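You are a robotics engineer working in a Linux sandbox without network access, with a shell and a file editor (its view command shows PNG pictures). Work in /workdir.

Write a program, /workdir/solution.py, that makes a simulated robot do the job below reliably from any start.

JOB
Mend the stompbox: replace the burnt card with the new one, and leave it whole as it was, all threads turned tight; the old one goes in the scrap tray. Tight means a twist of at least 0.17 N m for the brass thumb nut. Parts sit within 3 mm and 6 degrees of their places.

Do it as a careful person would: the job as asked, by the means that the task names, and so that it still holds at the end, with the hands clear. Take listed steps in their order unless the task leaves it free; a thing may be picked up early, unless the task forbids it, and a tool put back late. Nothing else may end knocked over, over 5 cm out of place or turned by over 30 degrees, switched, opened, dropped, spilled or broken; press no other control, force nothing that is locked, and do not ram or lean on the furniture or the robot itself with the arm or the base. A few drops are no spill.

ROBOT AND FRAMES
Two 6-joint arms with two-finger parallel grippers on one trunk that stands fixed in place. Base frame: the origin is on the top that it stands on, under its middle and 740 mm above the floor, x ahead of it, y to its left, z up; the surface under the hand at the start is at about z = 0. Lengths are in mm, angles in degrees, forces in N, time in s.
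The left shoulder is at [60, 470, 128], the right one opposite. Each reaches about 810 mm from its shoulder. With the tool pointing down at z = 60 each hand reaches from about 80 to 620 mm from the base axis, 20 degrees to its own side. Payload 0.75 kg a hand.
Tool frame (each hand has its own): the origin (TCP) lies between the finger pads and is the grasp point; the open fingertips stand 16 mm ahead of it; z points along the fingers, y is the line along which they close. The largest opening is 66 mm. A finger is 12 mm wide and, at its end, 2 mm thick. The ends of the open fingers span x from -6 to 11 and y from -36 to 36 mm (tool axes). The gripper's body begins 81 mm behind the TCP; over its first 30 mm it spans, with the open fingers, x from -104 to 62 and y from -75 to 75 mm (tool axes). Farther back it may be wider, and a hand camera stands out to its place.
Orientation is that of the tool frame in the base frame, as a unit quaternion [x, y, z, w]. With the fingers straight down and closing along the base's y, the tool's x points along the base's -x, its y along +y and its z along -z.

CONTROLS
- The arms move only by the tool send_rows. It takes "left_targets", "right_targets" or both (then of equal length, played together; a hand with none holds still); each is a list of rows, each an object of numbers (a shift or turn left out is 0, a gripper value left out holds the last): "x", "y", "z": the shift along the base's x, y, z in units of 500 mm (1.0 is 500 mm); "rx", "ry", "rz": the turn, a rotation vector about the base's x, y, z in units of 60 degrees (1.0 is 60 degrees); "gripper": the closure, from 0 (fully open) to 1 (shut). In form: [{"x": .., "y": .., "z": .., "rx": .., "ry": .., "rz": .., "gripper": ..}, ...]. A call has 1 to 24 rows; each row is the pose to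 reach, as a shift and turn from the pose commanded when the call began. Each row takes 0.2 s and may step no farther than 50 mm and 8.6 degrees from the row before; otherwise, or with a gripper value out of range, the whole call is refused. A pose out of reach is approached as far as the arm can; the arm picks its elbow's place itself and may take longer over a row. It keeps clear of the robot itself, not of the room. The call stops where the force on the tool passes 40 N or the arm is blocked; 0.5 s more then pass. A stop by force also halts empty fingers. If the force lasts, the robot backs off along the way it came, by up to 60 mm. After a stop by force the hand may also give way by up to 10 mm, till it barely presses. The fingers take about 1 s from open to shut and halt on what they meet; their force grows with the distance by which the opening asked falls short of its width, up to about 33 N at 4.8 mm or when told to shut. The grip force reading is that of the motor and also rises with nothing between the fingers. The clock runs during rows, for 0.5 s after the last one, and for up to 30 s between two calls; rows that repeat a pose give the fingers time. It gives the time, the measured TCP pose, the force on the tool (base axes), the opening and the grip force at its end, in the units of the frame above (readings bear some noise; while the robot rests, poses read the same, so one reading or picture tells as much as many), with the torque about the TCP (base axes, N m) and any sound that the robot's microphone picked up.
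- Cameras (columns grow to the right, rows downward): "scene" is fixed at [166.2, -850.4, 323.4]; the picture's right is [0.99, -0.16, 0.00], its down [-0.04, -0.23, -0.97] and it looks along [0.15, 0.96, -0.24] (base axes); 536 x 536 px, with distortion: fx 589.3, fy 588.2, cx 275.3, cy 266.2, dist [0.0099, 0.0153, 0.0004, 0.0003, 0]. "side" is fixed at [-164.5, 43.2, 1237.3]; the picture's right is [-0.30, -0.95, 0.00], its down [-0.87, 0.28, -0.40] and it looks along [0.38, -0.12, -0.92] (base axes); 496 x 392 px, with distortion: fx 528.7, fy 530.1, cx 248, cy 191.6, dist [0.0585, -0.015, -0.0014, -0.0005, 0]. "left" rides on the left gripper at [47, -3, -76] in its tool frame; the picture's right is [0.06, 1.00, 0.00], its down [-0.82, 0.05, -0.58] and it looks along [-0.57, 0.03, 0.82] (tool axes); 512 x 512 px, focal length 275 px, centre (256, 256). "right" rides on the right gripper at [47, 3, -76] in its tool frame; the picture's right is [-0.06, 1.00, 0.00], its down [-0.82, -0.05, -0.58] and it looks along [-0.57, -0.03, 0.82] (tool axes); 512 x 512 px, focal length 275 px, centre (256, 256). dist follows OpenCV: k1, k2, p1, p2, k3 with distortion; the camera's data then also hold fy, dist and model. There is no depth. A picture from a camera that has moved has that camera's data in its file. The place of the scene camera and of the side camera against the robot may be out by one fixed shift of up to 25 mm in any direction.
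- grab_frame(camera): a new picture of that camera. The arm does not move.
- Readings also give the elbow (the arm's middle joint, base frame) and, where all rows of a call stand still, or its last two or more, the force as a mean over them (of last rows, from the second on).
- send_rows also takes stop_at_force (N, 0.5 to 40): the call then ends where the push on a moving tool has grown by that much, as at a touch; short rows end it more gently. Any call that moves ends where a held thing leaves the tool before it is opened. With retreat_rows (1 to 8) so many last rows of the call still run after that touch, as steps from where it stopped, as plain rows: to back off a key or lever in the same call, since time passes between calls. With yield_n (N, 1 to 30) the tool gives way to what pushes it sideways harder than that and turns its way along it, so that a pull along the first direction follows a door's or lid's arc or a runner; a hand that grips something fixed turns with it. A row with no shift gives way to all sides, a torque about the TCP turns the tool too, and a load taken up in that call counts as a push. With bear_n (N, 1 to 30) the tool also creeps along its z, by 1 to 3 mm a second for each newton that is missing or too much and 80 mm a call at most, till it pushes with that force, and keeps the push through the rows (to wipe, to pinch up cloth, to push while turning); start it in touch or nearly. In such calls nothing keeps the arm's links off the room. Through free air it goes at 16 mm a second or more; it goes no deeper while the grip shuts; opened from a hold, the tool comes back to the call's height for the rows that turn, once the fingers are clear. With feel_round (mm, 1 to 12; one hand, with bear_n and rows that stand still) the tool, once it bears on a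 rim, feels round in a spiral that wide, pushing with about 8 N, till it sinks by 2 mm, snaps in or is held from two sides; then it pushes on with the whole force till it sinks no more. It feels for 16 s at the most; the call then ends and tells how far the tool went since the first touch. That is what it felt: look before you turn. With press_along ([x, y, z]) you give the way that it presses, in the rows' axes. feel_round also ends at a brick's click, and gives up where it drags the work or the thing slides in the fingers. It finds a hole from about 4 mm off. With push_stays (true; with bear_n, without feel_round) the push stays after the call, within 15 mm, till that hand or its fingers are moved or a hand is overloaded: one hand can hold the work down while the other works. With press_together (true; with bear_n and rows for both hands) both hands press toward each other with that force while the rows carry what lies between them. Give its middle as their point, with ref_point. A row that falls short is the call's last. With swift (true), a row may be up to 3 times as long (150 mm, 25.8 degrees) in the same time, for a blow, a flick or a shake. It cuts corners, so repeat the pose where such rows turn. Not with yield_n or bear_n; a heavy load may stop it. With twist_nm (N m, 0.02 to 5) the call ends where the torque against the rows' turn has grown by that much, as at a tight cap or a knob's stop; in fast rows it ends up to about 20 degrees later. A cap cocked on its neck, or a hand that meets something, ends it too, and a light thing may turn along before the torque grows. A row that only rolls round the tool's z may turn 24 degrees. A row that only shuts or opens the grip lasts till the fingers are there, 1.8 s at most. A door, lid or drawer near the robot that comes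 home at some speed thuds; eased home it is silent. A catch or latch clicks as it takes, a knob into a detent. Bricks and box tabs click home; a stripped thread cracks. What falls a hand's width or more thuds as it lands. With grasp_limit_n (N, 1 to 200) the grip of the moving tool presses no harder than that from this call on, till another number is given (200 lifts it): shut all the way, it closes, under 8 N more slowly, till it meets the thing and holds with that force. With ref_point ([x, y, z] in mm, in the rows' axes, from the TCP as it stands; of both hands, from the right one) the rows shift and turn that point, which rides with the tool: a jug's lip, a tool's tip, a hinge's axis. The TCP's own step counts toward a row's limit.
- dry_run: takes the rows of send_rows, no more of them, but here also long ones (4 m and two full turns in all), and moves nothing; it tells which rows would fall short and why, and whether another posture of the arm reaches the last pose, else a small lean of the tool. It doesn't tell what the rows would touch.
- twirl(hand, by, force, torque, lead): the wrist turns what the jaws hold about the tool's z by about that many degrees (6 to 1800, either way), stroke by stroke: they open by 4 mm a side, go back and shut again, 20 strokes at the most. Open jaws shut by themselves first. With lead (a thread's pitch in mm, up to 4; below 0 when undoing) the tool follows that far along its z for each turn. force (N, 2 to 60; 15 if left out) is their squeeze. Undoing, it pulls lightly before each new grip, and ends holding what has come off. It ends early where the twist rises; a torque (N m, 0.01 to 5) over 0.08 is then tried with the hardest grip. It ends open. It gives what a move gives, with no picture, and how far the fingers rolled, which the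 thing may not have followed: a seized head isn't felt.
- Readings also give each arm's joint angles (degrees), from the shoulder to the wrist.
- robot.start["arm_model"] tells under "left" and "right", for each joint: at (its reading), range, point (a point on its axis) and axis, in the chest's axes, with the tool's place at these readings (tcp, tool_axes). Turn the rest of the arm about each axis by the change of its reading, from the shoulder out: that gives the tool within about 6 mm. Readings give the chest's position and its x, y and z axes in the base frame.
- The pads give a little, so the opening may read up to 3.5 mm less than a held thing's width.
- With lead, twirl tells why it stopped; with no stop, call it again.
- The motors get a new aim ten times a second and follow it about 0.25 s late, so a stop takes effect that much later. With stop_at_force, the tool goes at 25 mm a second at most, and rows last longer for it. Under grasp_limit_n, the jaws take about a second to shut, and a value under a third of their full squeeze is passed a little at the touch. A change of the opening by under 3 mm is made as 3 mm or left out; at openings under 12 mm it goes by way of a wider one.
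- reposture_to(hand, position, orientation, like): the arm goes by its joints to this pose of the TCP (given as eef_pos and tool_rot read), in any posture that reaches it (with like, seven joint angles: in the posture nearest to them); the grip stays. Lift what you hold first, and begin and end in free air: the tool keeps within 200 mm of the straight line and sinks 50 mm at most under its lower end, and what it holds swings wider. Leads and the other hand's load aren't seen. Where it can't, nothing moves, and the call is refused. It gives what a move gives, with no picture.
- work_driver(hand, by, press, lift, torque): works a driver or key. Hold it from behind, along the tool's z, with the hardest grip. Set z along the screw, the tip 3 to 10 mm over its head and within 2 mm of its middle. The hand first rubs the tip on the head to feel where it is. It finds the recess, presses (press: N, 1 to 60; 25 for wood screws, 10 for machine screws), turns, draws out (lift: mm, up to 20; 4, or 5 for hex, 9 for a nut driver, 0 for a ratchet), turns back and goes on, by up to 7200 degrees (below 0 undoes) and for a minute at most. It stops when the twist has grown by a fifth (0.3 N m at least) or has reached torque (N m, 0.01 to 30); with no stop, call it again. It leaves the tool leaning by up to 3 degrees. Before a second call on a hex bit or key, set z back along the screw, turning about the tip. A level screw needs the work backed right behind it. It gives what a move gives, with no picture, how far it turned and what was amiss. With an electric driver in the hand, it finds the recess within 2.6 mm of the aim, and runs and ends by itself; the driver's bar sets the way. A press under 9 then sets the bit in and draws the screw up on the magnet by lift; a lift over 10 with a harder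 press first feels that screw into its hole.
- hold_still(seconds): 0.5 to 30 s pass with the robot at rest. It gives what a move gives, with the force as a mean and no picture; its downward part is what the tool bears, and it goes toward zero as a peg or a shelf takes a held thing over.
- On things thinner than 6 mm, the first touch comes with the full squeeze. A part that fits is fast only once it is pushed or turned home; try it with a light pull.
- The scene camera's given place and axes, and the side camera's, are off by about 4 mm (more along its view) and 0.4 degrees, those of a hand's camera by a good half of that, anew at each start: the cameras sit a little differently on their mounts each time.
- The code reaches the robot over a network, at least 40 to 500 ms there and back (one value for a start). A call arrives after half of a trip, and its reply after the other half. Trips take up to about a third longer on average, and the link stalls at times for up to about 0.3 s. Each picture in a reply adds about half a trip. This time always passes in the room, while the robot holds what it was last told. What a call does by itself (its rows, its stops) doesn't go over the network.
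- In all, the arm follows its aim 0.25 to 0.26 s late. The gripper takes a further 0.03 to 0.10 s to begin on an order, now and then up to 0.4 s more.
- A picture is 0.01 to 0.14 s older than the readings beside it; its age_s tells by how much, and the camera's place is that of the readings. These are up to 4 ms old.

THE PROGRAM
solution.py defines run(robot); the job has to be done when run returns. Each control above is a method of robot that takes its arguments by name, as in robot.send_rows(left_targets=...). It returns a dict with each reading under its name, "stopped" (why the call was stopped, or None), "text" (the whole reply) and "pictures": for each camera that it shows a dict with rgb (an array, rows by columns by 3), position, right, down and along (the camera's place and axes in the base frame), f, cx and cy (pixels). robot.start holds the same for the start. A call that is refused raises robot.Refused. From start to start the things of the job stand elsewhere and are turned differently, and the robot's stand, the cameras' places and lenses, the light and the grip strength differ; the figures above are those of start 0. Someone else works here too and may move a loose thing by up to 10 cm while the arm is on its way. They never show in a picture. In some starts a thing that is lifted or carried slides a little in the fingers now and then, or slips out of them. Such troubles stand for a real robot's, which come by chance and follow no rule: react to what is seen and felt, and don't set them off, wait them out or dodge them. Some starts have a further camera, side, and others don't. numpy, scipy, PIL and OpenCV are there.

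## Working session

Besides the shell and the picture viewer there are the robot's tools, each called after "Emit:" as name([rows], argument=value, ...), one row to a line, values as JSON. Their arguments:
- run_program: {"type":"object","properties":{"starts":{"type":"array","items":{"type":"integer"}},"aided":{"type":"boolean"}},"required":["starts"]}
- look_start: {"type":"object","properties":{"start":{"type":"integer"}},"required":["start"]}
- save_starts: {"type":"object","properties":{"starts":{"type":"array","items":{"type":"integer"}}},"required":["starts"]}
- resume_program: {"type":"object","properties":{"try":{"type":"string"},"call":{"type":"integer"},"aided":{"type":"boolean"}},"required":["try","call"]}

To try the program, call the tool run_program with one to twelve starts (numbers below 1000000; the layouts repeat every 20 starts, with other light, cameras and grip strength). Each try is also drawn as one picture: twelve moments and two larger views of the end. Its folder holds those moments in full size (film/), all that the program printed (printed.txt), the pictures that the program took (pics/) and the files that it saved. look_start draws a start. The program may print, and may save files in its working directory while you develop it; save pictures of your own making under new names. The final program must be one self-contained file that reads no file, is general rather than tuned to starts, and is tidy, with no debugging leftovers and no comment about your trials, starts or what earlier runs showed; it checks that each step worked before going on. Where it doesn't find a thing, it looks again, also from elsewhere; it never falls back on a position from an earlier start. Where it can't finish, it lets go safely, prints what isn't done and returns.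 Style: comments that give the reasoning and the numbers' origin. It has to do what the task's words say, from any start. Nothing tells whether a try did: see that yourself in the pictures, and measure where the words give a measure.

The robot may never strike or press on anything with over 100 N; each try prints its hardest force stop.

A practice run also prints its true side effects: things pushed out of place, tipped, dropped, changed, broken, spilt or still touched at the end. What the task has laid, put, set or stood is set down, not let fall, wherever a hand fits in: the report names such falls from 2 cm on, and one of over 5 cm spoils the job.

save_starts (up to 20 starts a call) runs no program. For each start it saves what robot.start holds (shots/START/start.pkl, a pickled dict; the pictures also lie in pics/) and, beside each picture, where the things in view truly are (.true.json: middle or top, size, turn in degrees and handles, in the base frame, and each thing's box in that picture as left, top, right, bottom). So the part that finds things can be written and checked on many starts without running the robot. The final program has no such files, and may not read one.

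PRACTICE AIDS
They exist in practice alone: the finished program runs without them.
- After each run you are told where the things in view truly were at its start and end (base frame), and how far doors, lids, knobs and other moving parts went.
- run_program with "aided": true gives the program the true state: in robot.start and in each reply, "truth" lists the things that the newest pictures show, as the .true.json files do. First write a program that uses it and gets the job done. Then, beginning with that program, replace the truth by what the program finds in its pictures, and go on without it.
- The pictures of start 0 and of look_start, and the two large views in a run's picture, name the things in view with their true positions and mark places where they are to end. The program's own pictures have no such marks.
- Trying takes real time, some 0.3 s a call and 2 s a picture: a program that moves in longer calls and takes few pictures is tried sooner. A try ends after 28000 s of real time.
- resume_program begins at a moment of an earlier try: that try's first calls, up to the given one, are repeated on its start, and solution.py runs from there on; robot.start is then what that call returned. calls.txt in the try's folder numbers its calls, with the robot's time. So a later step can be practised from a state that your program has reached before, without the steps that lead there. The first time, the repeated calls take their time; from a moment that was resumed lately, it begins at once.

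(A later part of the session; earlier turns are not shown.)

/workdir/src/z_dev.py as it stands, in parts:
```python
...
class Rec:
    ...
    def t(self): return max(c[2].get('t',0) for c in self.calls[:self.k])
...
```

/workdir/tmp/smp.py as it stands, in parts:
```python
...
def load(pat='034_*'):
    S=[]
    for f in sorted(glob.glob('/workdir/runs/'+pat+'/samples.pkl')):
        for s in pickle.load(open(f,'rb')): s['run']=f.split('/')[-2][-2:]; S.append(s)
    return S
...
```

```bash
cd /workdir && grep "peck\|rim felt\|stud\|sunk" runs/043_start80/log.txt | awk '$1<560 || $1>700' | cut -c1-100; python - <<'EOF'
import pickle,numpy as np
c=pickle.load(open('/workdir/runs/043_start80/calls.pkl','rb'))
for k in (568,576,588,591,601,611,642,760):
    print(k,c[k][2]['right_eef_pos'],[(t['name'][:6],t['centre'],t['yaw'],t['tilt']) for t in c[k][2]['truth'] if t['name'] in('stompbox','brass thumb nut','stompbox cover')])
print([t for t in c[568][2]['truth'] if t['name']=='stompbox'])
EOF
```

```text
282    rim felt at 0.5 of 7 [ 0.02 -1.03  0.5  -0.38 -0.23 -0.01]
282 sunk 6.5
329    rim felt at 13.6 of 12 [-1.44  1.25 13.6   0.37  0.37  0.23]
332    peck [0. 0.] [-1.    1.9  13.71  0.55  0.2  -0.03]
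336    peck [0. 0.] [-0.52  0.81 13.51  0.34  0.12 -0.02]
340    peck [ 0.2 -0.4] [ 0.18  0.18 13.31  0.45  0.16 -0.13]
343    peck [ 0.  -0.8] [ 0.46 -0.32 13.71  0.34  0.12 -0.02]
349    peck [-0.8 -0.8] [ 0.35 -0.47 13.51  0.44  0.15 -0.28]
355    peck [-1.  -0.6] [-0.55 -1.1  13.61  0.44  0.15 -0.02]
359    peck [1.2 0.8] [-0.13 -0.06 13.71  0.45  0.16  0.23]
362    peck [1.2 0.8] [ 0.72  1.81 13.62  0.49  0.05 -0.13]
365    peck [1.8 0. ] [ 1.47 -1.03 13.51  0.34  0.12  0.08]
370    peck [-1.8 -0.2] [-1.37 -0.54 11.81  0.23  0.07  0.09]
376    peck [1.6 0.6] [ 0.94  0.99 13.61  0.45  0.16 -0.03]
382    peck [-2.   0.4] [-1.24 -0.7  12.32  0.23  0.07 -0.02]
385    peck [3.  0.4] [ 2.13  0.8  13.32  0.5   0.06  0.08]
391    peck [ 0. -3.] [ 1.13 -1.95 13.51  0.55  0.2  -0.28]
396    peck [-2.2  0.6] [-1.77 -0.16 13.12  0.01 -0.01 -0.02]
400    peck [-0.6 -3. ] [-1.27 -3.13 10.91  0.4   0.26  0.23]
407 sunk 13.0
414    stud 1.0 20 [-0.4  -0.94]
441    rim felt at 10.5 of 10 [-4.61 -0.05 10.45  0.44  0.29 -0.21]
447    peck [0. 0.] [-1.85  0.65  5.7   0.19  0.29  0.05]
450 sunk 4.3 off axis [-0.19 -0.23  0.57 -0.03  0.22 -0.  ]
546    stud 1.0 20 [-0.01 -0.95]
739    rim felt at 10.6 of 10 [-4.31 -0.1  10.62  0.25  0.02 -0.13]
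744    peck [0. 0.] [-1.78  0.55  5.7   0.06  0.12  0.13]
747 sunk 4.3 off axis [-0.08  0.03  0.28 -0.11  0.09 -0.  ]Traceback (most recent call last):
  File "<stdin>", line 4, in <module>
KeyError: 'right_eef_pos'
```

```bash
cd /workdir && awk '$1>=300 && $1<=323' runs/043_start80/log.txt | cut -c1-170; grep "mount" runs/043_start80/log.txt; python - <<'EOF'
import pickle,numpy as np
c=pickle.load(open('/workdir/runs/043_start80/calls.pkl','rb'))
for k in (321,329,336,343,355,370,382,391,396,400,407,576,582,588,591,611,642,744):
    r=c[k][2]
    print(k,r.get('right_eef_pos'),r.get('right_ft_force'),[(t['name'][-3:],t['centre'],t['yaw'],t['tilt']) for t in r['truth'] if t['name'] in(('stompbox','brass thumb nut') if k>500 else ('stompbox','stompbox cover')) and t['centre'][2]>20 and (k<500 or t['centre'][1]<-40)])
EOF
```

```text
300   #46 r saw cover 0.98 673 at [ 141.34 -159.37    1.46] -41.7 moved [-0.85 -0.16 -0.25  0.16] lean [1.73 1.17] spare 261
300    align [-2.21 -0.84 -0.04  0.09 -0.04  0.04]
302   #47 r saw cover 0.98 668 at [ 141.44 -159.42    1.41] -41.7 moved [-0.02  0.01 -0.06  0.  ] lean [1.62 1.21] spare 261
302    align [-2.51 -1.02 -0.09  0.04  0.09  0.04]
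304   #48 r saw cover 0.98 670 at [ 141.58 -159.49    1.36] -41.6 moved [ 0.11  0.03 -0.04  0.01] lean [1.58 1.22] spare 261
304    align [-2.18 -0.68 -0.17  0.16  0.11  0.17]
307   #49 r saw cover 0.98 671 at [ 141.57 -159.55    1.38] -41.6 moved [ 0.03 -0.05  0.01 -0.  ] lean [1.57 1.22] spare 261
307    align [-1.63 -0.4  -0.01  0.2  -0.04 -0.38]
309   #50 r saw cover 0.98 672 at [ 141.63 -159.6     1.35] -41.7 moved [ 0.06 -0.   -0.03 -0.  ] lean [1.55 1.22] spare 261
309    align [-1.71 -0.5  -0.05  0.16 -0.03 -0.38]
311 hold cover 51.5
313   #51 held cover 0.97 771 moved [-2.13  0.62 -0.08  0.06 -0.37  0.01] at [ 2.22 -0.2  37.97] sd [0.06 0.04 0.09 0.33 0.11 0.06]
313 carry [(0, 68), (np.int64(2), 68), (np.int64(2), 92), (np.int64(4), 92), (np.int64(4), 104), (np.int64(12), 104), (np.int64(12), 116)] 18
1 left mount [ 4.66  0.46 -2.29] 1.88
2 right mount [1.46 0.85 0.05] 1.92
5 left mount [ 4.61  0.43 -2.32] 1.96
6 left mount [ 4.6   0.51 -2.33] 1.96
9 right mount [1.46 0.88 0.18] 1.98
321 [260.3, -37.3, 115.7] [-0.6, -2.8, -3.0] [('box', [237.0, -67.0, 29.0], -41.0, 0), ('ver', [261.0, -44.0, 95.0], -41.0, 1)]
329 [260.0, -33.9, 61.5] [0.0, 1.4, 3.4] [('box', [237.0, -67.0, 29.0], -41.0, 0), ('ver', [262.0, -41.0, 41.0], -41.0, 0)]
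336 [260.3, -34.7, 61.4] [-0.8, 1.2, 2.6] [('box', [237.0, -67.0, 29.0], -41.0, 0), ('ver', [262.0, -42.0, 41.0], -41.0, 0)]
343 [260.3, -36.2, 61.6] [-0.5, -0.1, 0.6] [('box', [237.0, -67.0, 29.0], -41.0, 0), ('ver', [262.0, -43.0, 41.0], -41.0, 0)]
355 [259.0, -36.2, 61.5] [0.3, 1.9, 1.9] [('box', [237.0, -67.0, 29.0], -41.0, 0), ('ver', [261.0, -43.0, 41.0], -41.0, 0)]
370 [258.8, -35.1, 59.7] [-2.0, -3.0, -2.6] [('box', [237.0, -67.0, 29.0], -41.0, 0), ('ver', [261.0, -42.0, 39.0], -41.0, 0)]
382 [258.8, -35.3, 60.2] [-1.0, -3.7, -1.7] [('box', [237.0, -67.0, 29.0], -41.0, 0), ('ver', [261.0, -42.0, 40.0], -41.0, 0)]
391 [259.7, -38.0, 61.4] [1.3, 1.5, 2.8] [('box', [237.0, -67.0, 29.0], -41.0, 0), ('ver', [262.0, -45.0, 41.0], -41.0, 0)]
396 [258.8, -34.4, 61.0] [0.5, 4.6, 3.2] [('box', [237.0, -67.0, 29.0], -41.0, 0), ('ver', [260.0, -42.0, 41.0], -41.0, 0)]
400 [257.2, -37.3, 58.8] [-0.5, 0.8, -3.6] [('box', [237.0, -68.0, 29.0], -41.0, 0), ('ver', [259.0, -44.0, 38.0], -41.0, 0)]
407 [258.0, -35.4, 48.5] [1.8, 3.9, 6.7] [('box', [237.0, -68.0, 29.0], -41.0, 0), ('ver', [260.0, -43.0, 28.0], -41.0, 1)]
576 [294.9, -72.1, 78.9] [-0.9, -1.1, 4.9] [('box', [233.0, -68.0, 29.0], -39.0, 0), ('nut', [296.0, -76.0, 66.0], -168.0, 1)]
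582 [297.5, -73.7, 78.5] [-0.4, -0.5, 1.0] [('box', [233.0, -68.0, 29.0], -39.0, 0), ('nut', [298.0, -78.0, 65.0], -168.0, 1)]
588 [298.5, -75.0, 78.9] [-0.4, -0.4, 4.2] [('box', [233.0, -68.0, 29.0], -39.0, 0), ('nut', [299.0, -79.0, 66.0], -168.0, 1)]
591 [298.2, -75.5, 79.0] [1.3, 1.9, 6.4] [('box', [233.0, -68.0, 29.0], -39.0, 0), ('nut', [299.0, -79.0, 66.0], -168.0, 1)]
611 [297.1, -75.5, 78.8] [1.8, 1.6, 3.8] [('box', [233.0, -68.0, 29.0], -39.0, 0), ('nut', [298.0, -79.0, 65.0], -169.0, 1)]
642 [299.7, -75.5, 79.1] [0.2, 1.6, 5.7] [('box', [234.0, -68.0, 29.0], -39.0, 0), ('nut', [301.0, -79.0, 66.0], -169.0, 1)]
744 [297.9, -72.3, 73.5] [1.3, 3.0, -0.8] [('box', [234.0, -68.0, 29.0], -39.0, 0), ('nut', [298.0, -77.0, 61.0], -171.0, 0)]
```

```bash
cd /workdir && ls && wc -l src/* && ls runs | tail -30
```

```text
__pycache__
bak
build.sh
dev
pics
runs
shots
solution.py
src
start0
tmp
   365 src/a_vis.py
   217 src/b_parts.py
   139 src/b_stray.py
   199 src/c_arm.py
   252 src/d_hand.py
   370 src/e_job.py
   292 src/e_mend.py
     4 src/x_exp.py
    64 src/z_dev.py
  1902 total
039_start27
040_start21
040_start28
040_start33
040_start36
041_start60
041_start61
041_start62
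041_start63
041_start64
041_start65
041_start66
041_start67
041_start68
041_start69
041_start70
041_start71
042_start68
043_start72
043_start73
043_start74
043_start75
043_start76
043_start77
043_start78
043_start79
043_start80
043_start81
043_start82
043_start83
```

```bash
cd /workdir && cat src/d_hand.py
```

```text
# ---------------------------------------------------------------- a hand that sees

class Hand(Arm):
    """An arm with its camera. Poses here are the read ones, righted by the lean that level things show."""

    def __init__(self, robot, side):
        super().__init__(robot, side)
        self.outward = np.sign(self.shoulder[1])
        view = View(robot.start['pictures'][side])
        self.given = self.mount = inv(self.home) @ view.read
        self.mount_worth = 1.0
        self.calibrate(view)
        self.lean, self.view = np.zeros(3), view
        self.part, self.grip, self.grip_width = None, np.eye(4), 0.0

    def calibrate(self, view):
        """Find where the camera truly sits against the fingers, if this picture shows them better than any before.

        The dark openings in the fingers have edges too, so the fit with the plainest step in brightness wins.
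        """
        shape, view.front = fingers(self.width), []
        for shift in product((-3, 0, 3), (-3, 0, 3), (-5, 0, 5)):
            start = inv(pose(shift) @ self.given)
            fit = view.fit(shape, start, (3, 3, 3, 0.3, 0.3, 0.3), (10, 6, 4, 2), self.given[:3, 3])
            if fit.count > 50:
                points, normal, _ = view.outline(shape, fit.T, (), 2)
                at = view.pixels(apply(fit.T, points))[None]
                step = (view.sample(at + 1.5 * normal) - view.sample(at - 1.5 * normal)).mean(axis=2)
                worth = fit.share + np.clip((step - 15) / 40, 0, 1).mean()
                if worth > self.mount_worth:
                    self.mount, self.mount_worth = inv(fit.T), worth
        view.front = [(shape, inv(self.mount))]
        say(self.side, 'mount', self.mount[:3, 3] - self.given[:3, 3], '%.2f' % self.mount_worth)  #D

    def swing(self, T):
        """The turn of the arm's plane; the lean comes from the joints, so it turns with that."""
        out = T[:2, 3] - self.shoulder[:2]
        return pose(yaw=np.degrees(np.arctan2(out[1], out[0])))[:3, :3]

    def tool(self, read=None):
        read = self.read if read is None else read
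        return turned(read, self.swing(read) @ self.lean)

    def reading(self, T):
        return turned(T, -self.swing(T) @ self.lean)

    def reachable(self, T, margin=8.0):
        """The pose, tipped outward about the held part (or the TCP) as far as it takes to reach it."""
        about, axis = (T @ self.grip)[:3, 3], -self.swing(T)[:, 1]
        for _ in range(80):
            if self.spare(self.reading(T)) >= margin:
                break
            T = pose(about, turn=0.5 * axis) @ pose(-about) @ T
        return T

    # ------------------------------------------------------------ moving

    def go(self, T, within=None, step=30.0, opening=None):
        """Move there, again if need be till the readings are within so many mm."""
        T = self.reachable(T)
        for attempt in range(4):
            done = self.move(self.reading(T), step, None if attempt else opening, learn=not attempt)
            self.check_grip()
            miss = between(self.tool(), T)
            if not done or within is None or max(norm(miss[:2]), abs(miss[2]) / 2, norm(miss[3:]) / 1.5) < within:
                break
        # Friction leaves the tool up to 6 mm off after one move; after several, 3 mm, or 5 with the arm stretched.
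        if not done or -miss[2] > (9 if within is None else 3.5 + self.bend(2.0)):
            self.relax()
            raise Setback(f'the {self.side} hand met something on its way')

    def relax(self):
        self.move(self.read, learn=False)

    def travel(self, T, opening=None, top=64):
        """Go there by way of a height that clears everything; as a rule the nuts, at 64 mm, stand highest."""
        def lifted(T):
            lowest = T[2, 3] - 16 if self.part is None else apply(T @ self.grip, self.part.bounds)[:, 2].min()
            return raised(T, max(0, top + 18 - lowest))

        if between(self.tool(), lifted(self.tool()))[2] > 5:
            self.go(lifted(self.tool()), step=15)
        self.go(lifted(T), opening=opening)
        if between(self.tool(), T)[2] < -8:
            self.go(T, step=20)

    # ------------------------------------------------------------ looking

    def look(self, behind=None):
        """A new picture. A held part is fitted anew, as it may have slid; behind is the thing that it hides."""
        picture = self.robot.grab_frame(camera=self.side)['pictures'][self.side]
        self.view = view = View(picture)
        self.read = view.read @ inv(self.given)
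        self.joints = self.solve(self.read, self.joints)
        view.front = [(fingers(self.width), inv(self.mount))]
        keep(self, picture)  #D
        if self.part is not None:
            others = [] if behind is None else [(behind.shape, self.in_view(behind))]
            # All that shows of a nut is an arc of its top, which doesn't tell how deep it sits.
            T, depth = inv(self.mount) @ self.grip, 1.0 if self.part.period else 0.05
            fit = self.part.fit(view, T, (4, 3, 2), (1.5, 1.5, 1.5 * depth, 2, 2, 2), others)
            if fit.share < 0.75:
                slack = (5, 5, 5 * depth, 6, 10, 6)
                tries = [self.part.fit(view, T @ pose((x, 0, z * depth)), (12, 8, 5, 3, 2), slack, others)
                         for x in (-4, 0, 4) for z in (-4, 0)]
                fit = max([fit, *tries], key=lambda other: other.share + 0.1 * (other is fit))
            drawn(self.part, fit, T, self.mount)  #D
            if fit.share > 0.45:
                self.grip = self.mount @ fit.T
            view.front.append((self.part.shape, inv(self.mount) @ self.grip))
        return view

    def in_view(self, thing):
        return inv(self.tool() @ self.mount) @ thing.pose

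    def sight(self, thing, radius=30, view=None):
        """Look for the thing, standing level within radius of where it was, and tell whether it is there."""
        view = view or self.look(thing)
        fit = thing.find(view, self.in_view(thing), radius)
        T = fit and self.tool() @ self.mount @ fit.T
        if fit is None or norm(righting(T)) > 10 or abs(T[2, 3] - thing.pose[2, 3]) > 25:
            say('  #%d NOT FOUND' % (len(LOG) - 1), thing.name, radius, fit and (T[:3, 3], righting(T)))  #D
            return False
        self.adopt(thing, fit)
        return True

    def track(self, thing):
        """Look at the thing again, trusting the last sighting the more the less the hand has moved since.

        From close by, or past a held part, too few edges show to tell its distance and tilt afresh.
        """
        hand, tool, lean, spread = thing.sighting
        if hand is not self:
            return self.sight(thing)
        self.lean = lean.copy()
        view, way = self.look(thing), between(tool, self.tool())
        drift = np.array([1, 1, 0.3, 0.15, 0.15, 0.4]) * (1 + (norm(way[:3]) + 2 * norm(way[3:])) / 60)
        fit = thing.fit(view, self.in_view(thing), (8, 5, 3, 2), np.hypot(spread, drift))
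        if fit.share < 0.45 or fit.count < 30:
            say('  #%d LOST TRACK' % (len(LOG) - 1), thing.name, '%.2f' % fit.share, fit.count); LOG[-1]['fits'].append((thing.name, fit.T, fit.share, getattr(fit, 'dbg', None), None))  #D
            return self.sight(thing, view=view)
        self.adopt(thing, fit)
        return True

    def adopt(self, thing, fit):
        """Take the fit as the thing's pose. The thing stands level, so any tilt that it shows is the hand's lean."""
        drawn(thing, fit, self.in_view(thing), inv(fit.T), self)  #D
        if thing.period:
            trust = 1 / (1 + np.sum(fit.spread[3:5] ** 2))
            self.lean += trust * self.swing(self.read).T @ righting(self.tool() @ self.mount @ fit.T)
        thing.pose = levelled(self.tool() @ self.mount @ fit.T, thing.pivot)
        thing.sighting = self, self.tool(), self.lean.copy(), fit.spread

    def offset(self, thing, goal):
        """How far the held part (or the tool) is from the goal, a pose in the thing's frame."""
        return between(goal, inv(thing.pose) @ self.tool() @ self.grip)

    def align(self, thing, goal, within):
        """Move and look in turn till the held part (or the tool) is within so many mm of the goal."""
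        for _ in range(5):
            self.go(thing.pose @ goal @ inv(self.grip), within=0.7 * within, step=10)
            if not self.track(thing):
                raise Setback(f'the {thing.name} was lost from sight')
            miss = between(self.tool() @ self.grip, self.reachable(thing.pose @ goal @ inv(self.grip)) @ self.grip)
            say('   align', miss)  #D
            if max(norm(miss[:2]), abs(miss[2]) / 2, norm(miss[3:5]) / 2.5, abs(miss[5]) / 1.5) < within:
                return
        if norm(miss[:2]) > 3 * within:
            raise Setback(f"the hand can't be lined up with the {thing.name}")

    # ------------------------------------------------------------ holding and feeling

    def spans(self, width):
        """Whether the shut fingers are on a thing that wide: the pads give, so the opening reads a little less."""
        return width - 4.5 < self.width < width + 2

    def hold(self, part, width):
        self.set_opening(0)
        say('hold', part.name, self.width)  #D
        if not self.spans(width):
            raise Setback(f"the {part.name} isn't between the fingers")
        self.part, self.grip, self.grip_width = part, inv(self.tool()) @ part.pose, self.width

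    def check_grip(self):
        if self.part is not None and self.width < self.grip_width - 5:
            part, part.astray = self.part, True
            self.release(min(self.grip_width + 16, 66))
            raise Setback(f'the {part.name} slipped out of the fingers')

    def release(self, opening):
        if self.part is not None:
            self.part.pose = self.tool() @ self.grip
        self.part, self.grip = None, np.eye(4)
        self.set_opening(opening)

    def lower(self, depth):
        """Sink by up to depth, and tell whether something was met: then the arm falls behind by what 3 N bend it."""
        goal, behind = self.read.copy(), 1.5 + self.bend(3.0)
        step = np.clip(behind / 2, 1.5, 2.5)
        for _ in range(int(np.ceil((depth + behind) / step))):
            goal = raised(goal, -step)
            done = self.move(goal, learn=False)
            self.check_grip()
            say('   lower', between(goal, self.read)[:3], 'behind %.1f' % behind)  #D
            if not done or self.read[2, 3] - goal[2, 3] > behind:
                return True
        return False

    def seek(self, thing, seat, rim, play):
        """Start the held part in its seat, whose rim is so many mm high. Tells how far it has sunk past the rim.

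        The arm is too soft sideways to slide a part about, so it tries one spot after another. The pictures are good
        to about 0.8 mm; each miss makes the spots within play mm of it unlikely, and the likeliest one left comes next.
        """
        def over(spot, height):
            return thing.pose @ seat @ pose((*spot, height)) @ inv(self.grip)

        # The first touch gives the rim's height as the readings have it. A nut sinks too little to tell whether it
        # is in, so it is put 5 mm off: across the arm's plane, as a push makes the tool creep along that plane.
        aside = thing.pose[:3, :3].T @ self.swing(self.read)[:, 1] * (0 if self.part.period else 5)
        self.go(over(aside[:2], rim + 6), within=1.0, step=8)
        touched = self.lower(rim + 10)
        felt = self.offset(thing, seat)[2]
        say('   rim felt at %.1f of' % felt, rim, self.offset(thing, seat))  #D
        if touched and self.part.period and felt < rim / 2:
            return rim - felt
        if not touched or abs(felt - rim) > 6:
            raise Setback(f"the {self.part.name} didn't meet its seat at the height that the pictures gave")
        if not self.part.period:
            # The picture fixed the nut's direction from the camera; the touch fixes how far off it is.
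            ray = apply(self.grip, self.part.high * [0, 0, 1]) - self.mount[:3, 3]
            self.grip, felt = pose(ray / ray[2] * (felt - rim)) @ self.grip, rim

        spots = np.mgrid[-3:3.1:0.2, -3:3.1:0.2]
        chance = np.exp(-0.5 * (norm(spots, axis=0) / 0.8) ** 2) + 0.003
        drift = np.zeros(2)
        for _ in range(16):
            self.go(raised(self.tool(), felt + 2.5 - self.offset(thing, seat)[2]))
            spot = spots.reshape(2, -1)[:, cv2.GaussianBlur(chance, (0, 0), play / 0.2).argmax()]
            self.go(over(spot - drift, felt + 2.5), within=1.0, step=10)
            self.move(self.reading(self.reachable(over(spot - drift, felt - 3 - self.bend(1.5)))), step=2, learn=False)
            self.check_grip()
            at = self.offset(thing, seat)
            say('   peck', spot, at)  #D
            if at[2] < felt - 2.2:
                self.lower(rim + 2)
                return felt - self.offset(thing, seat)[2]
            chance *= 1 - 0.8 * (np.abs(spots - at[:2, None, None]).max(axis=0) < play)
            drift, felt = drift + 0.4 * (at[:2] - spot), max(felt, at[2] - 1.5)
        raise Setback(f"the {self.part.name} won't go into its place")
```

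```bash
cd /workdir && cat src/e_job.py
```

```text
# ---------------------------------------------------------------- finding, fetching and setting down

# The pads' middle in the tool's frame.
PADS = pose((4, 0, 9))


class Bench:
    """The two hands and the things on the bench, with all that doesn't depend on the order of the job."""

    def __init__(self, robot):
        self.robot = robot
        self.hands = [Hand(robot, side) for side in ('left', 'right')]
        self.box = Thing('stompbox', BODY, dict(orange=70, brass=12, black=12, cream=8, burnt=12, table=45))
        self.cover = Cover('cover', COVER, dict(orange=70, black=12, table=45), period=180, grips=COVER_GRIPS)
        self.nuts = [Nut('thumb nut', NUT, dict(brass=30, table=30), period=0, whole=NUT_WHOLE, grips=NUT_GRIPS)
                     for _ in NUT_SEATS]
        self.burnt = Thing('burnt card', BURNT_CARD, dict(burnt=50, singed=10, blue=8, table=40), least=0.55,
                           grips=CARD_GRIPS)
        self.card = Thing('new card', NEW_CARD + BOARD, dict(green=35, wood=40, white=6, yellow=6, table=20),
                          whole=NEW_CARD, grips=CARD_GRIPS)
        self.board = Thing('spares board', BOARD, dict(wood=60, table=40))
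        self.tray = Tray('scrap tray', TRAY, {}, period=180)
        self.seats = {self.burnt: SEAT, self.card: SEAT, self.cover: SEAT, **dict(zip(self.nuts, NUT_SEATS))}
        self.fitted = [self.burnt, self.cover, *self.nuts]
        self.back = 425.0
        self.rebuild()

    def rebuild(self):
        """Give the box the shape that it has now."""
        cards = [part for part in self.fitted if part in (self.burnt, self.card)]
        shown = [part for part in self.fitted if part not in cards or self.cover not in self.fitted]
        inside = GAP if self.cover in shown else [] if cards else SOCKET
        shapes = [placed(NUT_TOP if part in self.nuts else part.shape, self.seats[part]) for part in shown]
        # Put back, the cover sits up to 1.3 mm off its place, so it alone is fitted; the body's edges would disagree.
        body = placed(BODY, np.eye(4), scope=0) if self.card in cards and self.cover in shown else BODY
        self.box.reshape(sum(shapes, body + inside))

    def obstacles(self, but):
        things = [self.box, self.board, self.tray, *self.seats]
        return [thing for thing in things
                if thing is not but and thing not in self.fitted and thing.pose is not None and not thing.astray]

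    def relief(self, but, margin):
        return Relief(self.obstacles(but), self.box.pose[2, 3], self.back, margin)

    def nearest(self, T):
        return min(self.hands, key=lambda hand: norm(T[:2, 3] - hand.shoulder[:2]))

    def keeper(self, part):
        """The hand that will need the part next."""
        return self.nearest(self.tray.pose if part is self.burnt else self.box.pose @ self.seats[part])

    def rest(self, hand):
        T = pose((200, 330 * hand.outward, 200)) @ DOWN
        if norm(between(hand.tool(), T)[:3]) > 20:
            hand.travel(T, opening=66)

    def use(self, hand):
        """Take the other hand out of the way."""
        for other in self.hands:
            if other is not hand:
                self.rest(other)
        return hand

    # ------------------------------------------------------------ finding

    def survey(self, thing, hands, height=0.0):
        """Search the bench from four places with each hand; each picture spans some 200 by 560 mm."""
        for hand in hands:
            self.use(hand)
            for x, y in ((260, 130), (170, 150), (350, 130), (260, 260)):
                T = pose((x, y * hand.outward, 250)) @ DOWN
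                if norm(between(hand.tool(), T)) > 15:
                    hand.travel(T)
                thing.pose = pose((x + 20, 120 * hand.outward, height))
                view = hand.look()
                hand.calibrate(view)
                if hand.sight(thing, 230, view):
                    return
        thing.pose = None
        raise Setback(f'the {thing.name} is nowhere in sight')

    def find_things(self):
        left, right = self.hands
        self.survey(self.box, [left, right])
        # The leaflet stands at the back of the bench, clear of the box, whose corners reach 98 mm from its middle.
        self.back = max(self.back, self.box.pose[0, 3] + 124)
        self.survey(self.card, [left, right], 9)
        self.board.pose = self.card.pose
        self.survey(self.tray, [right, left])

    def look_round(self, hand, thing):
        """Find a thing that isn't where it was from higher up, and tell whether it is in sight."""
        x, y = thing.pose[:2, 3]
        for ahead in (0, -90, 90):
            hand.travel(pose((np.clip(x + ahead, 190, 400), y, 230)) @ DOWN)
            if hand.sight(thing, 150):
                return True
        return False

    def approach(self, hand, thing, goal, opening=None):
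        """Bring the held part (or the tool) over the goal, a pose in the thing's frame, and sight the thing.

        From 130 mm up all of it shows. If it has been moved, the step has to be planned anew.
        """
        planned, loose = thing.pose, thing in self.seats
        for _ in range(3):
            above = thing.pose @ goal @ inv(hand.grip)
            hand.travel(raised(above, 130 - above[2, 3]), opening)
            if not (hand.sight(thing, 45) or not loose and self.look_round(hand, thing)):
                break
            if norm(between(planned, thing.pose)[[0, 1, 5]]) > 45:
                thing.astray = loose
                raise Setback(f'the {thing.name} has been moved')
            if norm(hand.offset(thing, goal)[[0, 1, 5]]) < 30 and hand.tool()[2, 3] < 150:
                return
        thing.astray = loose
        raise Setback(f"the {thing.name} can't be made out where it was")

    def reach_for(self, hand, thing, goal, opening):
        """Come down on the goal in stages, looking at each; the last one leaves 5 mm and more round the fingers."""
        self.approach(hand, thing, goal, opening)
        hand.align(thing, raised(goal, 42), 3.0)
        hand.align(thing, raised(goal, 18), 1.5)
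        hand.go(thing.pose @ goal, within=1.0, step=8)

    # ------------------------------------------------------------ planning

    def plan_grip(self, tools, poses):
        """The hand, and the one of these tool poses on a part, that best reach the part at all its poses."""
        def cost(option):
            hand, (rank, tool) = option
            wanted = [hand.reading(raised(T @ tool, up)) for T in poses for up in (0, 70)]
            spare, roll = min(map(hand.spare, wanted)), max(abs(hand.roll_at(T)) for T in wanted)
            return rank + 2 * max(0, 22 - spare) - 0.01 * spare + 0.02 * roll + 3 * max(0, roll - 150)

        best = min(((hand, option) for hand in self.hands for option in tools), key=cost)
        say('grip', best[0].side, best[1][0], 'cost %.0f' % cost(best))  #D
        return self.use(best[0]), best[1][1]

    def across(self, part):
        """Tool poses for the part's usual grip. Tipping the tool about its closing line gains up to 100 mm of reach."""
        return [(abs(pitch), pose(part.grips[0][0], turn=(0, pitch, 0)) @ pose(yaw=yaw) @ DOWN @ inv(PADS))
                for pitch in range(-30, 31, 3) for yaw in (0, 180)]

    def on_nut(self, height):
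        """Tool poses along a nut's axis, best with the camera over the box's body, which shows the most edges."""
        return [(abs(yaw - 90) / 10, pose((0, 0, height), yaw) @ DOWN) for yaw in (90, 60, 120)]

    def free_place(self, hand, part, near):
        """A place on the bench for the part, tilted as near is and close to it, with 45 mm of room all round."""
        x, y = np.meshgrid(np.arange(60, 520, 10), np.arange(-400, 400, 10))
        places = np.c_[x.ravel(), y.ravel(), 0 * x.ravel()]
        # The gripper's body needs 195 mm from the trunk, and an arm works from 195 to 555 mm from its shoulder.
        reach, later = (norm(places[:, :2] - other.shoulder[:2], axis=1) for other in (hand, self.keeper(part)))
        usable = np.min([norm(places, axis=1) - 150, reach - 150, 600 - reach], axis=0)
        cost = norm(places - near[:3, 3], axis=1) + (2 if part.period else 6) * np.maximum(later - 555, 0)
        relief, choices = self.relief(part, 9), []
        for turn in range(-180, 180, 30):
            T = pose(yaw=turn) @ pose(-near[:3, 3]) @ near
            points = places[:, None] + apply(T, part.bounds)
            # The leads lie beyond y = 405.
            room = np.min([thing.gaps(points) for thing in self.obstacles(part)]
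                          + [self.back + 10 - points[..., 0], 430 - np.abs(points[..., 1])], axis=(0, 2))
            worth = 20 * np.minimum(np.minimum(room, usable), 45) - cost - 0.5 * abs(turn)
            T = raised(T, -points[0, :, 2].min())
            if hand.part:
                body = apply(raised(T, relief.floor) @ inv(hand.grip), hand_points(66)[::3])
                worth += 20 * np.minimum(relief.room(places[:, None] + body) + 5, 0)
            choices += [(worth[k], pose(places[k]) @ T) for k in np.argsort(-worth)[:40:4]]
        for worth, place in sorted(choices, key=lambda choice: -choice[0]):
            if not hand.part or hand.can(hand.reading(hand.reachable(place @ inv(hand.grip), 9))):
                say('free place', part.name, place[:2, 3], '%.0f' % yaw_of(place), 'worth %.0f' % worth, 'in box', apply(inv(self.box.pose), place[:3, 3])[:2])  #D
                return place
        raise Setback(f'there is no room for the {part.name}')

    # ------------------------------------------------------------ carrying

    def carry(self, hand, goal):
        """Take the held part to the goal, 22 to 34 mm over whatever lies beneath, so that it can't fall far."""
        tools = [hand.tool(hand.forward(joints)[0])
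                 for joints in hand.path(hand.reading(hand.reachable(goal @ inv(hand.grip))), 10)]
        # Two hands may disagree on a thing's place by 20 mm.
        relief = self.relief(hand.part, 20)
        points = np.vstack([apply(hand.grip, hand.part.bounds), hand_points(hand.width)])
        heights = np.array([T[2, 3] + 22 - relief.clearance(apply(T, points)) for T in tools])
        heights = maximum_filter1d(heights[-1] + 12 * np.ceil((heights - heights[-1] - 3) / 12), 3, mode='nearest')
        last = len(tools) - 1
        corners = [(0, heights[0])]
        for k in np.flatnonzero(np.diff(heights)):
            corners += [(k + (heights[k] > heights[k + 1]), height) for height in heights[k:k + 2]]
        say('carry', [(k, int(h)) for k, h in corners], last)  #D
        for k, height in corners + [(last, heights[last])]:
            T = raised(tools[k], height - tools[k][2, 3])
            if norm(between(hand.tool(), T)) > 8:
                hand.go(T, step=20)
        hand.go(goal @ inv(hand.grip), step=10)

    def set_down(self, hand, place):
        """Stand the held part at the place. The readings' height is out by up to 10 mm, so feel for the top."""
        part = hand.part
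        self.carry(hand, raised(place, 25))
        hand.look()
        hand.go(raised(place, 13) @ inv(hand.grip), within=2.0, step=8)
        if not hand.lower(28):
            raise Setback(f'the {part.name} met nothing to stand on')
        hand.relax()
        hand.release(min(hand.width + 16, 66))
        part.pose, part.astray = levelled(part.pose), True
        part.reshape(NUT if part in self.nuts else part.whole)
        hand.go(hand.tool() @ pose((0, 0, -35)), step=10)
        if not hand.sight(part):
            raise Setback(f"the {part.name} doesn't stand where it was set down")
        part.astray = False

    def park(self, hand):
        """Set the held part down close by, as upright as the gripper's room over the bench allows."""
        now, tool = hand.tool() @ hand.grip, hand.tool() @ inv(DOWN)
        turn = righting(turned(tool, righting(now)))
        for tilt in (50, 45, 40, 30, 20, 0):
            near = turned(turned(now, righting(now)), turn * max(0, 1 - tilt / (norm(turn) + 1e-9)))
            body = apply(near @ inv(hand.grip), hand_points(hand.width))
            if body[:, 2].min() > apply(near, hand.part.bounds)[:, 2].min() - 1:
                break
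        say('park tilt', norm(turn), tilt, 'left', norm(righting(near)))  #D
        self.set_down(hand, self.free_place(hand, hand.part, near))

    def take(self, hand, part, width):
        hand.hold(part, width)
        if part.shape is not part.whole and part is self.card:
            self.board.pose = part.pose
        part.astray = False
        part.reshape(NUT_TOP if part in self.nuts else part.whole)
        hand.go(raised(hand.tool(), 20), step=5)

    def pick(self, hand, part, tool):
        width = part.grips[0][2]
        part.astray = True
        self.reach_for(hand, part, tool, min(width + 16, 66))
        self.take(hand, part, width)

    # ------------------------------------------------------------ a part that has fallen or been moved

    def scan(self, hand, part, T):
        """Look from this pose, and measure anew the other things that show well."""
        hand.travel(T, 66)
        view = hand.look()
        free = view.clear()
        for thing in self.obstacles(part):
            seen = apply(hand.in_view(thing), thing.bounds)
            x, y = np.clip(view.pixels(seen), 0, view.size - 1).astype(int).T
            if free[y, x].mean() > 0.7 and norm(seen.mean(axis=0)) < 330:
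                hand.sight(thing, 30, view)
        view.pose = hand.tool() @ hand.mount
        return view

    def close_views(self, hand, part, middle):
        """Pictures from three sides, 25 degrees from the vertical; the trunk may be in the way of one."""
        views = []
        for yaw in (70, -70, 0):
            with suppress(Setback):
                T = pose(middle + (0, 0, 50 + max(40, part.size)), yaw) @ pose((-25, 0, 0)) @ DOWN
                views.append(self.scan(hand, part, T))
        return views

    def find_stray(self, part, stray):
        """Search round where the part was lost, and look closely at what is like it. Gives the hand that found it."""
        x, y = part.pose[:2, 3]
        for ahead, aside in ((0, 0), (-70, 60), (70, -60), (-70, -60), (70, 60), (0, 170), (0, -170), (0, 0)):
            spot = np.array([min(x + ahead, self.back), np.clip(y + aside, -350, 350), 0])
            hand = self.use(self.nearest(pose(spot)))
            above = np.r_[min(spot[0], self.back - 30), spot[1], 0]
            view = self.scan(hand, part, raised(pose(above * max(1, 190 / norm(above))), 200) @ DOWN)
            T, vote = stray.locate([view], self.relief(part, 3), spot, 130)
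            say('  #%d coarse' % (len(LOG) - 1), part.name, '%.2f' % vote, apply(T, stray.middle), 'tilt %.0f' % norm(righting(T))); strayed(part, view, T)  #D
            # A card gets a vote of 0.1 to 0.4, but so may a shadow: only its edges prove it. A nut gets 0.35 and more.
            hand = self.nearest(T)
            if vote < 0.05 or norm(T[:2, 3] - hand.shoulder[:2]) < 150:
                continue
            views = self.close_views(self.use(hand), part, apply(T, stray.middle))
            if views:
                T, vote = stray.locate(views, self.relief(part, 3), apply(T, stray.middle), 30, 20000)
                exact = part.resolve(views, T, self.obstacles(part))
                say('  #%d close' % (len(LOG) - 1), part.name, '%.2f' % vote, apply(T, stray.middle), 'tilt %.0f' % norm(righting(T)), exact is not None and part.dbg); strayed(part, views[-1], T)  #D
                if vote > 0.25 if part in self.nuts else exact is not None:
                    T = T if exact is None else exact
                    # The cover looks the same from both ends; it is taken to have turned the shorter way.
                    part.pose = T @ pose(yaw=180 * (part is self.cover and T[:3, 0] @ part.pose[:3, 0] < 0))
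                    return hand
        raise Setback(f'the {part.name} is nowhere in sight')

    def any_grip(self, hand, part):
        """The grip on a part that lies anyhow which keeps clearest and rights it best.

        Gives the tool's pose on the part, the width there, and the turn of up to 25 degrees that the
        squeeze is to give the part, in case that no grip square to it can be reached.
        """
        relief, options = self.relief(part, 3), []
        for rank, (point, closing, width) in enumerate(part.grips):
            frame = pose(point)
            frame[:3, :3] = np.roll(np.linalg.svd([closing])[2], 1, axis=0).T
            frame[:3, 0] = np.cross(frame[:3, 1], frame[:3, 2])
            points = np.vstack([hand_points(width + 5), hand_points(min(width + 14, 66))])
            up = part.pose[2, :3]
            slope, axis = np.degrees(np.arcsin(np.clip(up @ closing, -0.42, 0.42))), np.cross(up, closing)
            for pitch, yaw, short, eased in product(range(0, 360, 10), (0, 180), (0, 4), {0, slope * (abs(slope) > 8)}):
                tool = frame @ pose(turn=(0, pitch, 0)) @ pose((0, 0, -short), yaw) @ inv(PADS)
                squeeze = pose(point, turn=eased * axis / (norm(axis) + 1e-9)) @ pose(np.negative(point))
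                T = part.pose @ squeeze @ tool
                tilt, against = (np.degrees(np.arccos(np.clip(-M[2, 2], -1, 1))) for M in (T, tool))
                if tilt > 51 or any(np.any(np.all(apply(tool, points) @ solid.normals.T < solid.offsets + 1.3, axis=1))
                                    for solid in part.whole):
                    continue
                clear = min(relief.room(apply(T, points - (0, 0, back))) for back in (0, 15, 30, 45))
                cost = 2 * max(0, against - 45) + 0.4 * (tilt + against) + 8 * max(0, 4 - clear) + 2 * abs(eased)
                cost += 3 * rank * bool(part.period) + 0.03 * abs(hand.roll_at(T)) + 8 * short
                options += [(cost, T, tool, width, squeeze)] * bool(clear > -6)
        for cost, T, tool, width, squeeze in sorted(options, key=lambda option: option[0]):
            if all(hand.can(hand.reading(T @ pose((0, 0, -back)))) for back in (0, 45)):
                say('any grip cost %.0f' % cost, width, 'tilt %.0f against %.0f squeeze %.0f' % (norm(righting(T @ DOWN)), norm(righting(tool @ DOWN)), norm(between(np.eye(4), squeeze)[3:])))  #D
                return tool, width, squeeze
        raise Setback(f"the fingers can't get at the {part.name}")

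    def in_tray(self, part):
        return self.tray.gaps(apply(part.pose, part.bounds)).max() < 0

    def rescue(self, part):
        """Find the part, and see that it stands upright on the bench, in the clear and within reach."""
        part.reshape(NUT if part in self.nuts else part.whole)
        stray = Stray(part.whole)
        hand = self.find_stray(part, stray)
        room = min(thing.gaps(apply(part.pose, part.bounds)).min() for thing in self.obstacles(part))
        reach = norm(part.pose[:2, 3] - self.keeper(part).shoulder[:2])
        say('  stray at', part.pose[:3, 3], 'tilt %.0f room %.0f reach %.0f' % (norm(righting(part.pose)), room, reach)); rep(hand, '  truth', (part.name, 'brass ' + part.name))  #D
        if part in self.nuts and self.cover in self.fitted and part.pose[2, 2] > 0.9 and (
                norm(between(self.box.pose @ self.seats[part], part.pose)[:3]) < 14):
            # It is on its stud, maybe by some turns of the thread, so it has to be unscrewed.
            self.fitted.append(part)
            self.rebuild()
            part.astray = False
            return
        if part is self.burnt and self.in_tray(part) or (
                norm(righting(part.pose)) < 6 and room > 25 and 195 < reach < 570 and hand.sight(part)):
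            part.astray = False
            return
        tool, width, squeeze = self.any_grip(hand, part)
        # Tilting the tool shifts it by up to 6 mm against its readings, so the part is measured again from close by.
        top = max(64, apply(part.pose, part.bounds)[:, 2].max() + 20)
        hand.travel(part.pose @ squeeze @ tool @ pose((0, 0, -45)), min(width + 14, 66), top)
        view = hand.look()
        view.pose = hand.tool() @ hand.mount
        T, vote = stray.follow(view, self.relief(part, 3), part.pose)
        say('  #%d follow' % (len(LOG) - 1), '%.2f' % vote, between(part.pose, T)[:3]); strayed(part, view, T)  #D
        exact = part.sharpen([view], [T, part.pose], self.obstacles(part)) if part.period else None
        say('   exact', exact is not None and between(part.pose, exact)); strayed(part, view, T if exact is None else exact)  #D
        if exact is None and vote < 0.08:
            raise Setback(f"the {part.name} isn't where it was seen")
        # The hand's own shadow can pass for a dark part, so colours alone may shift it only a little.
        T = T if norm(between(part.pose, T)[:3]) < 12 else part.pose
        part.pose = (T if exact is None else exact) @ squeeze
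        for back in (33, 22, 11):
            hand.go(part.pose @ tool @ pose((0, 0, -back)), within=1.5, step=6)
        # If the fingertips meet what the part lies on, they are deep enough.
        with suppress(Setback):
            hand.go(part.pose @ tool, within=1.5, step=6)
        self.take(hand, part, width)
        hand.look()
        self.park(hand)
```

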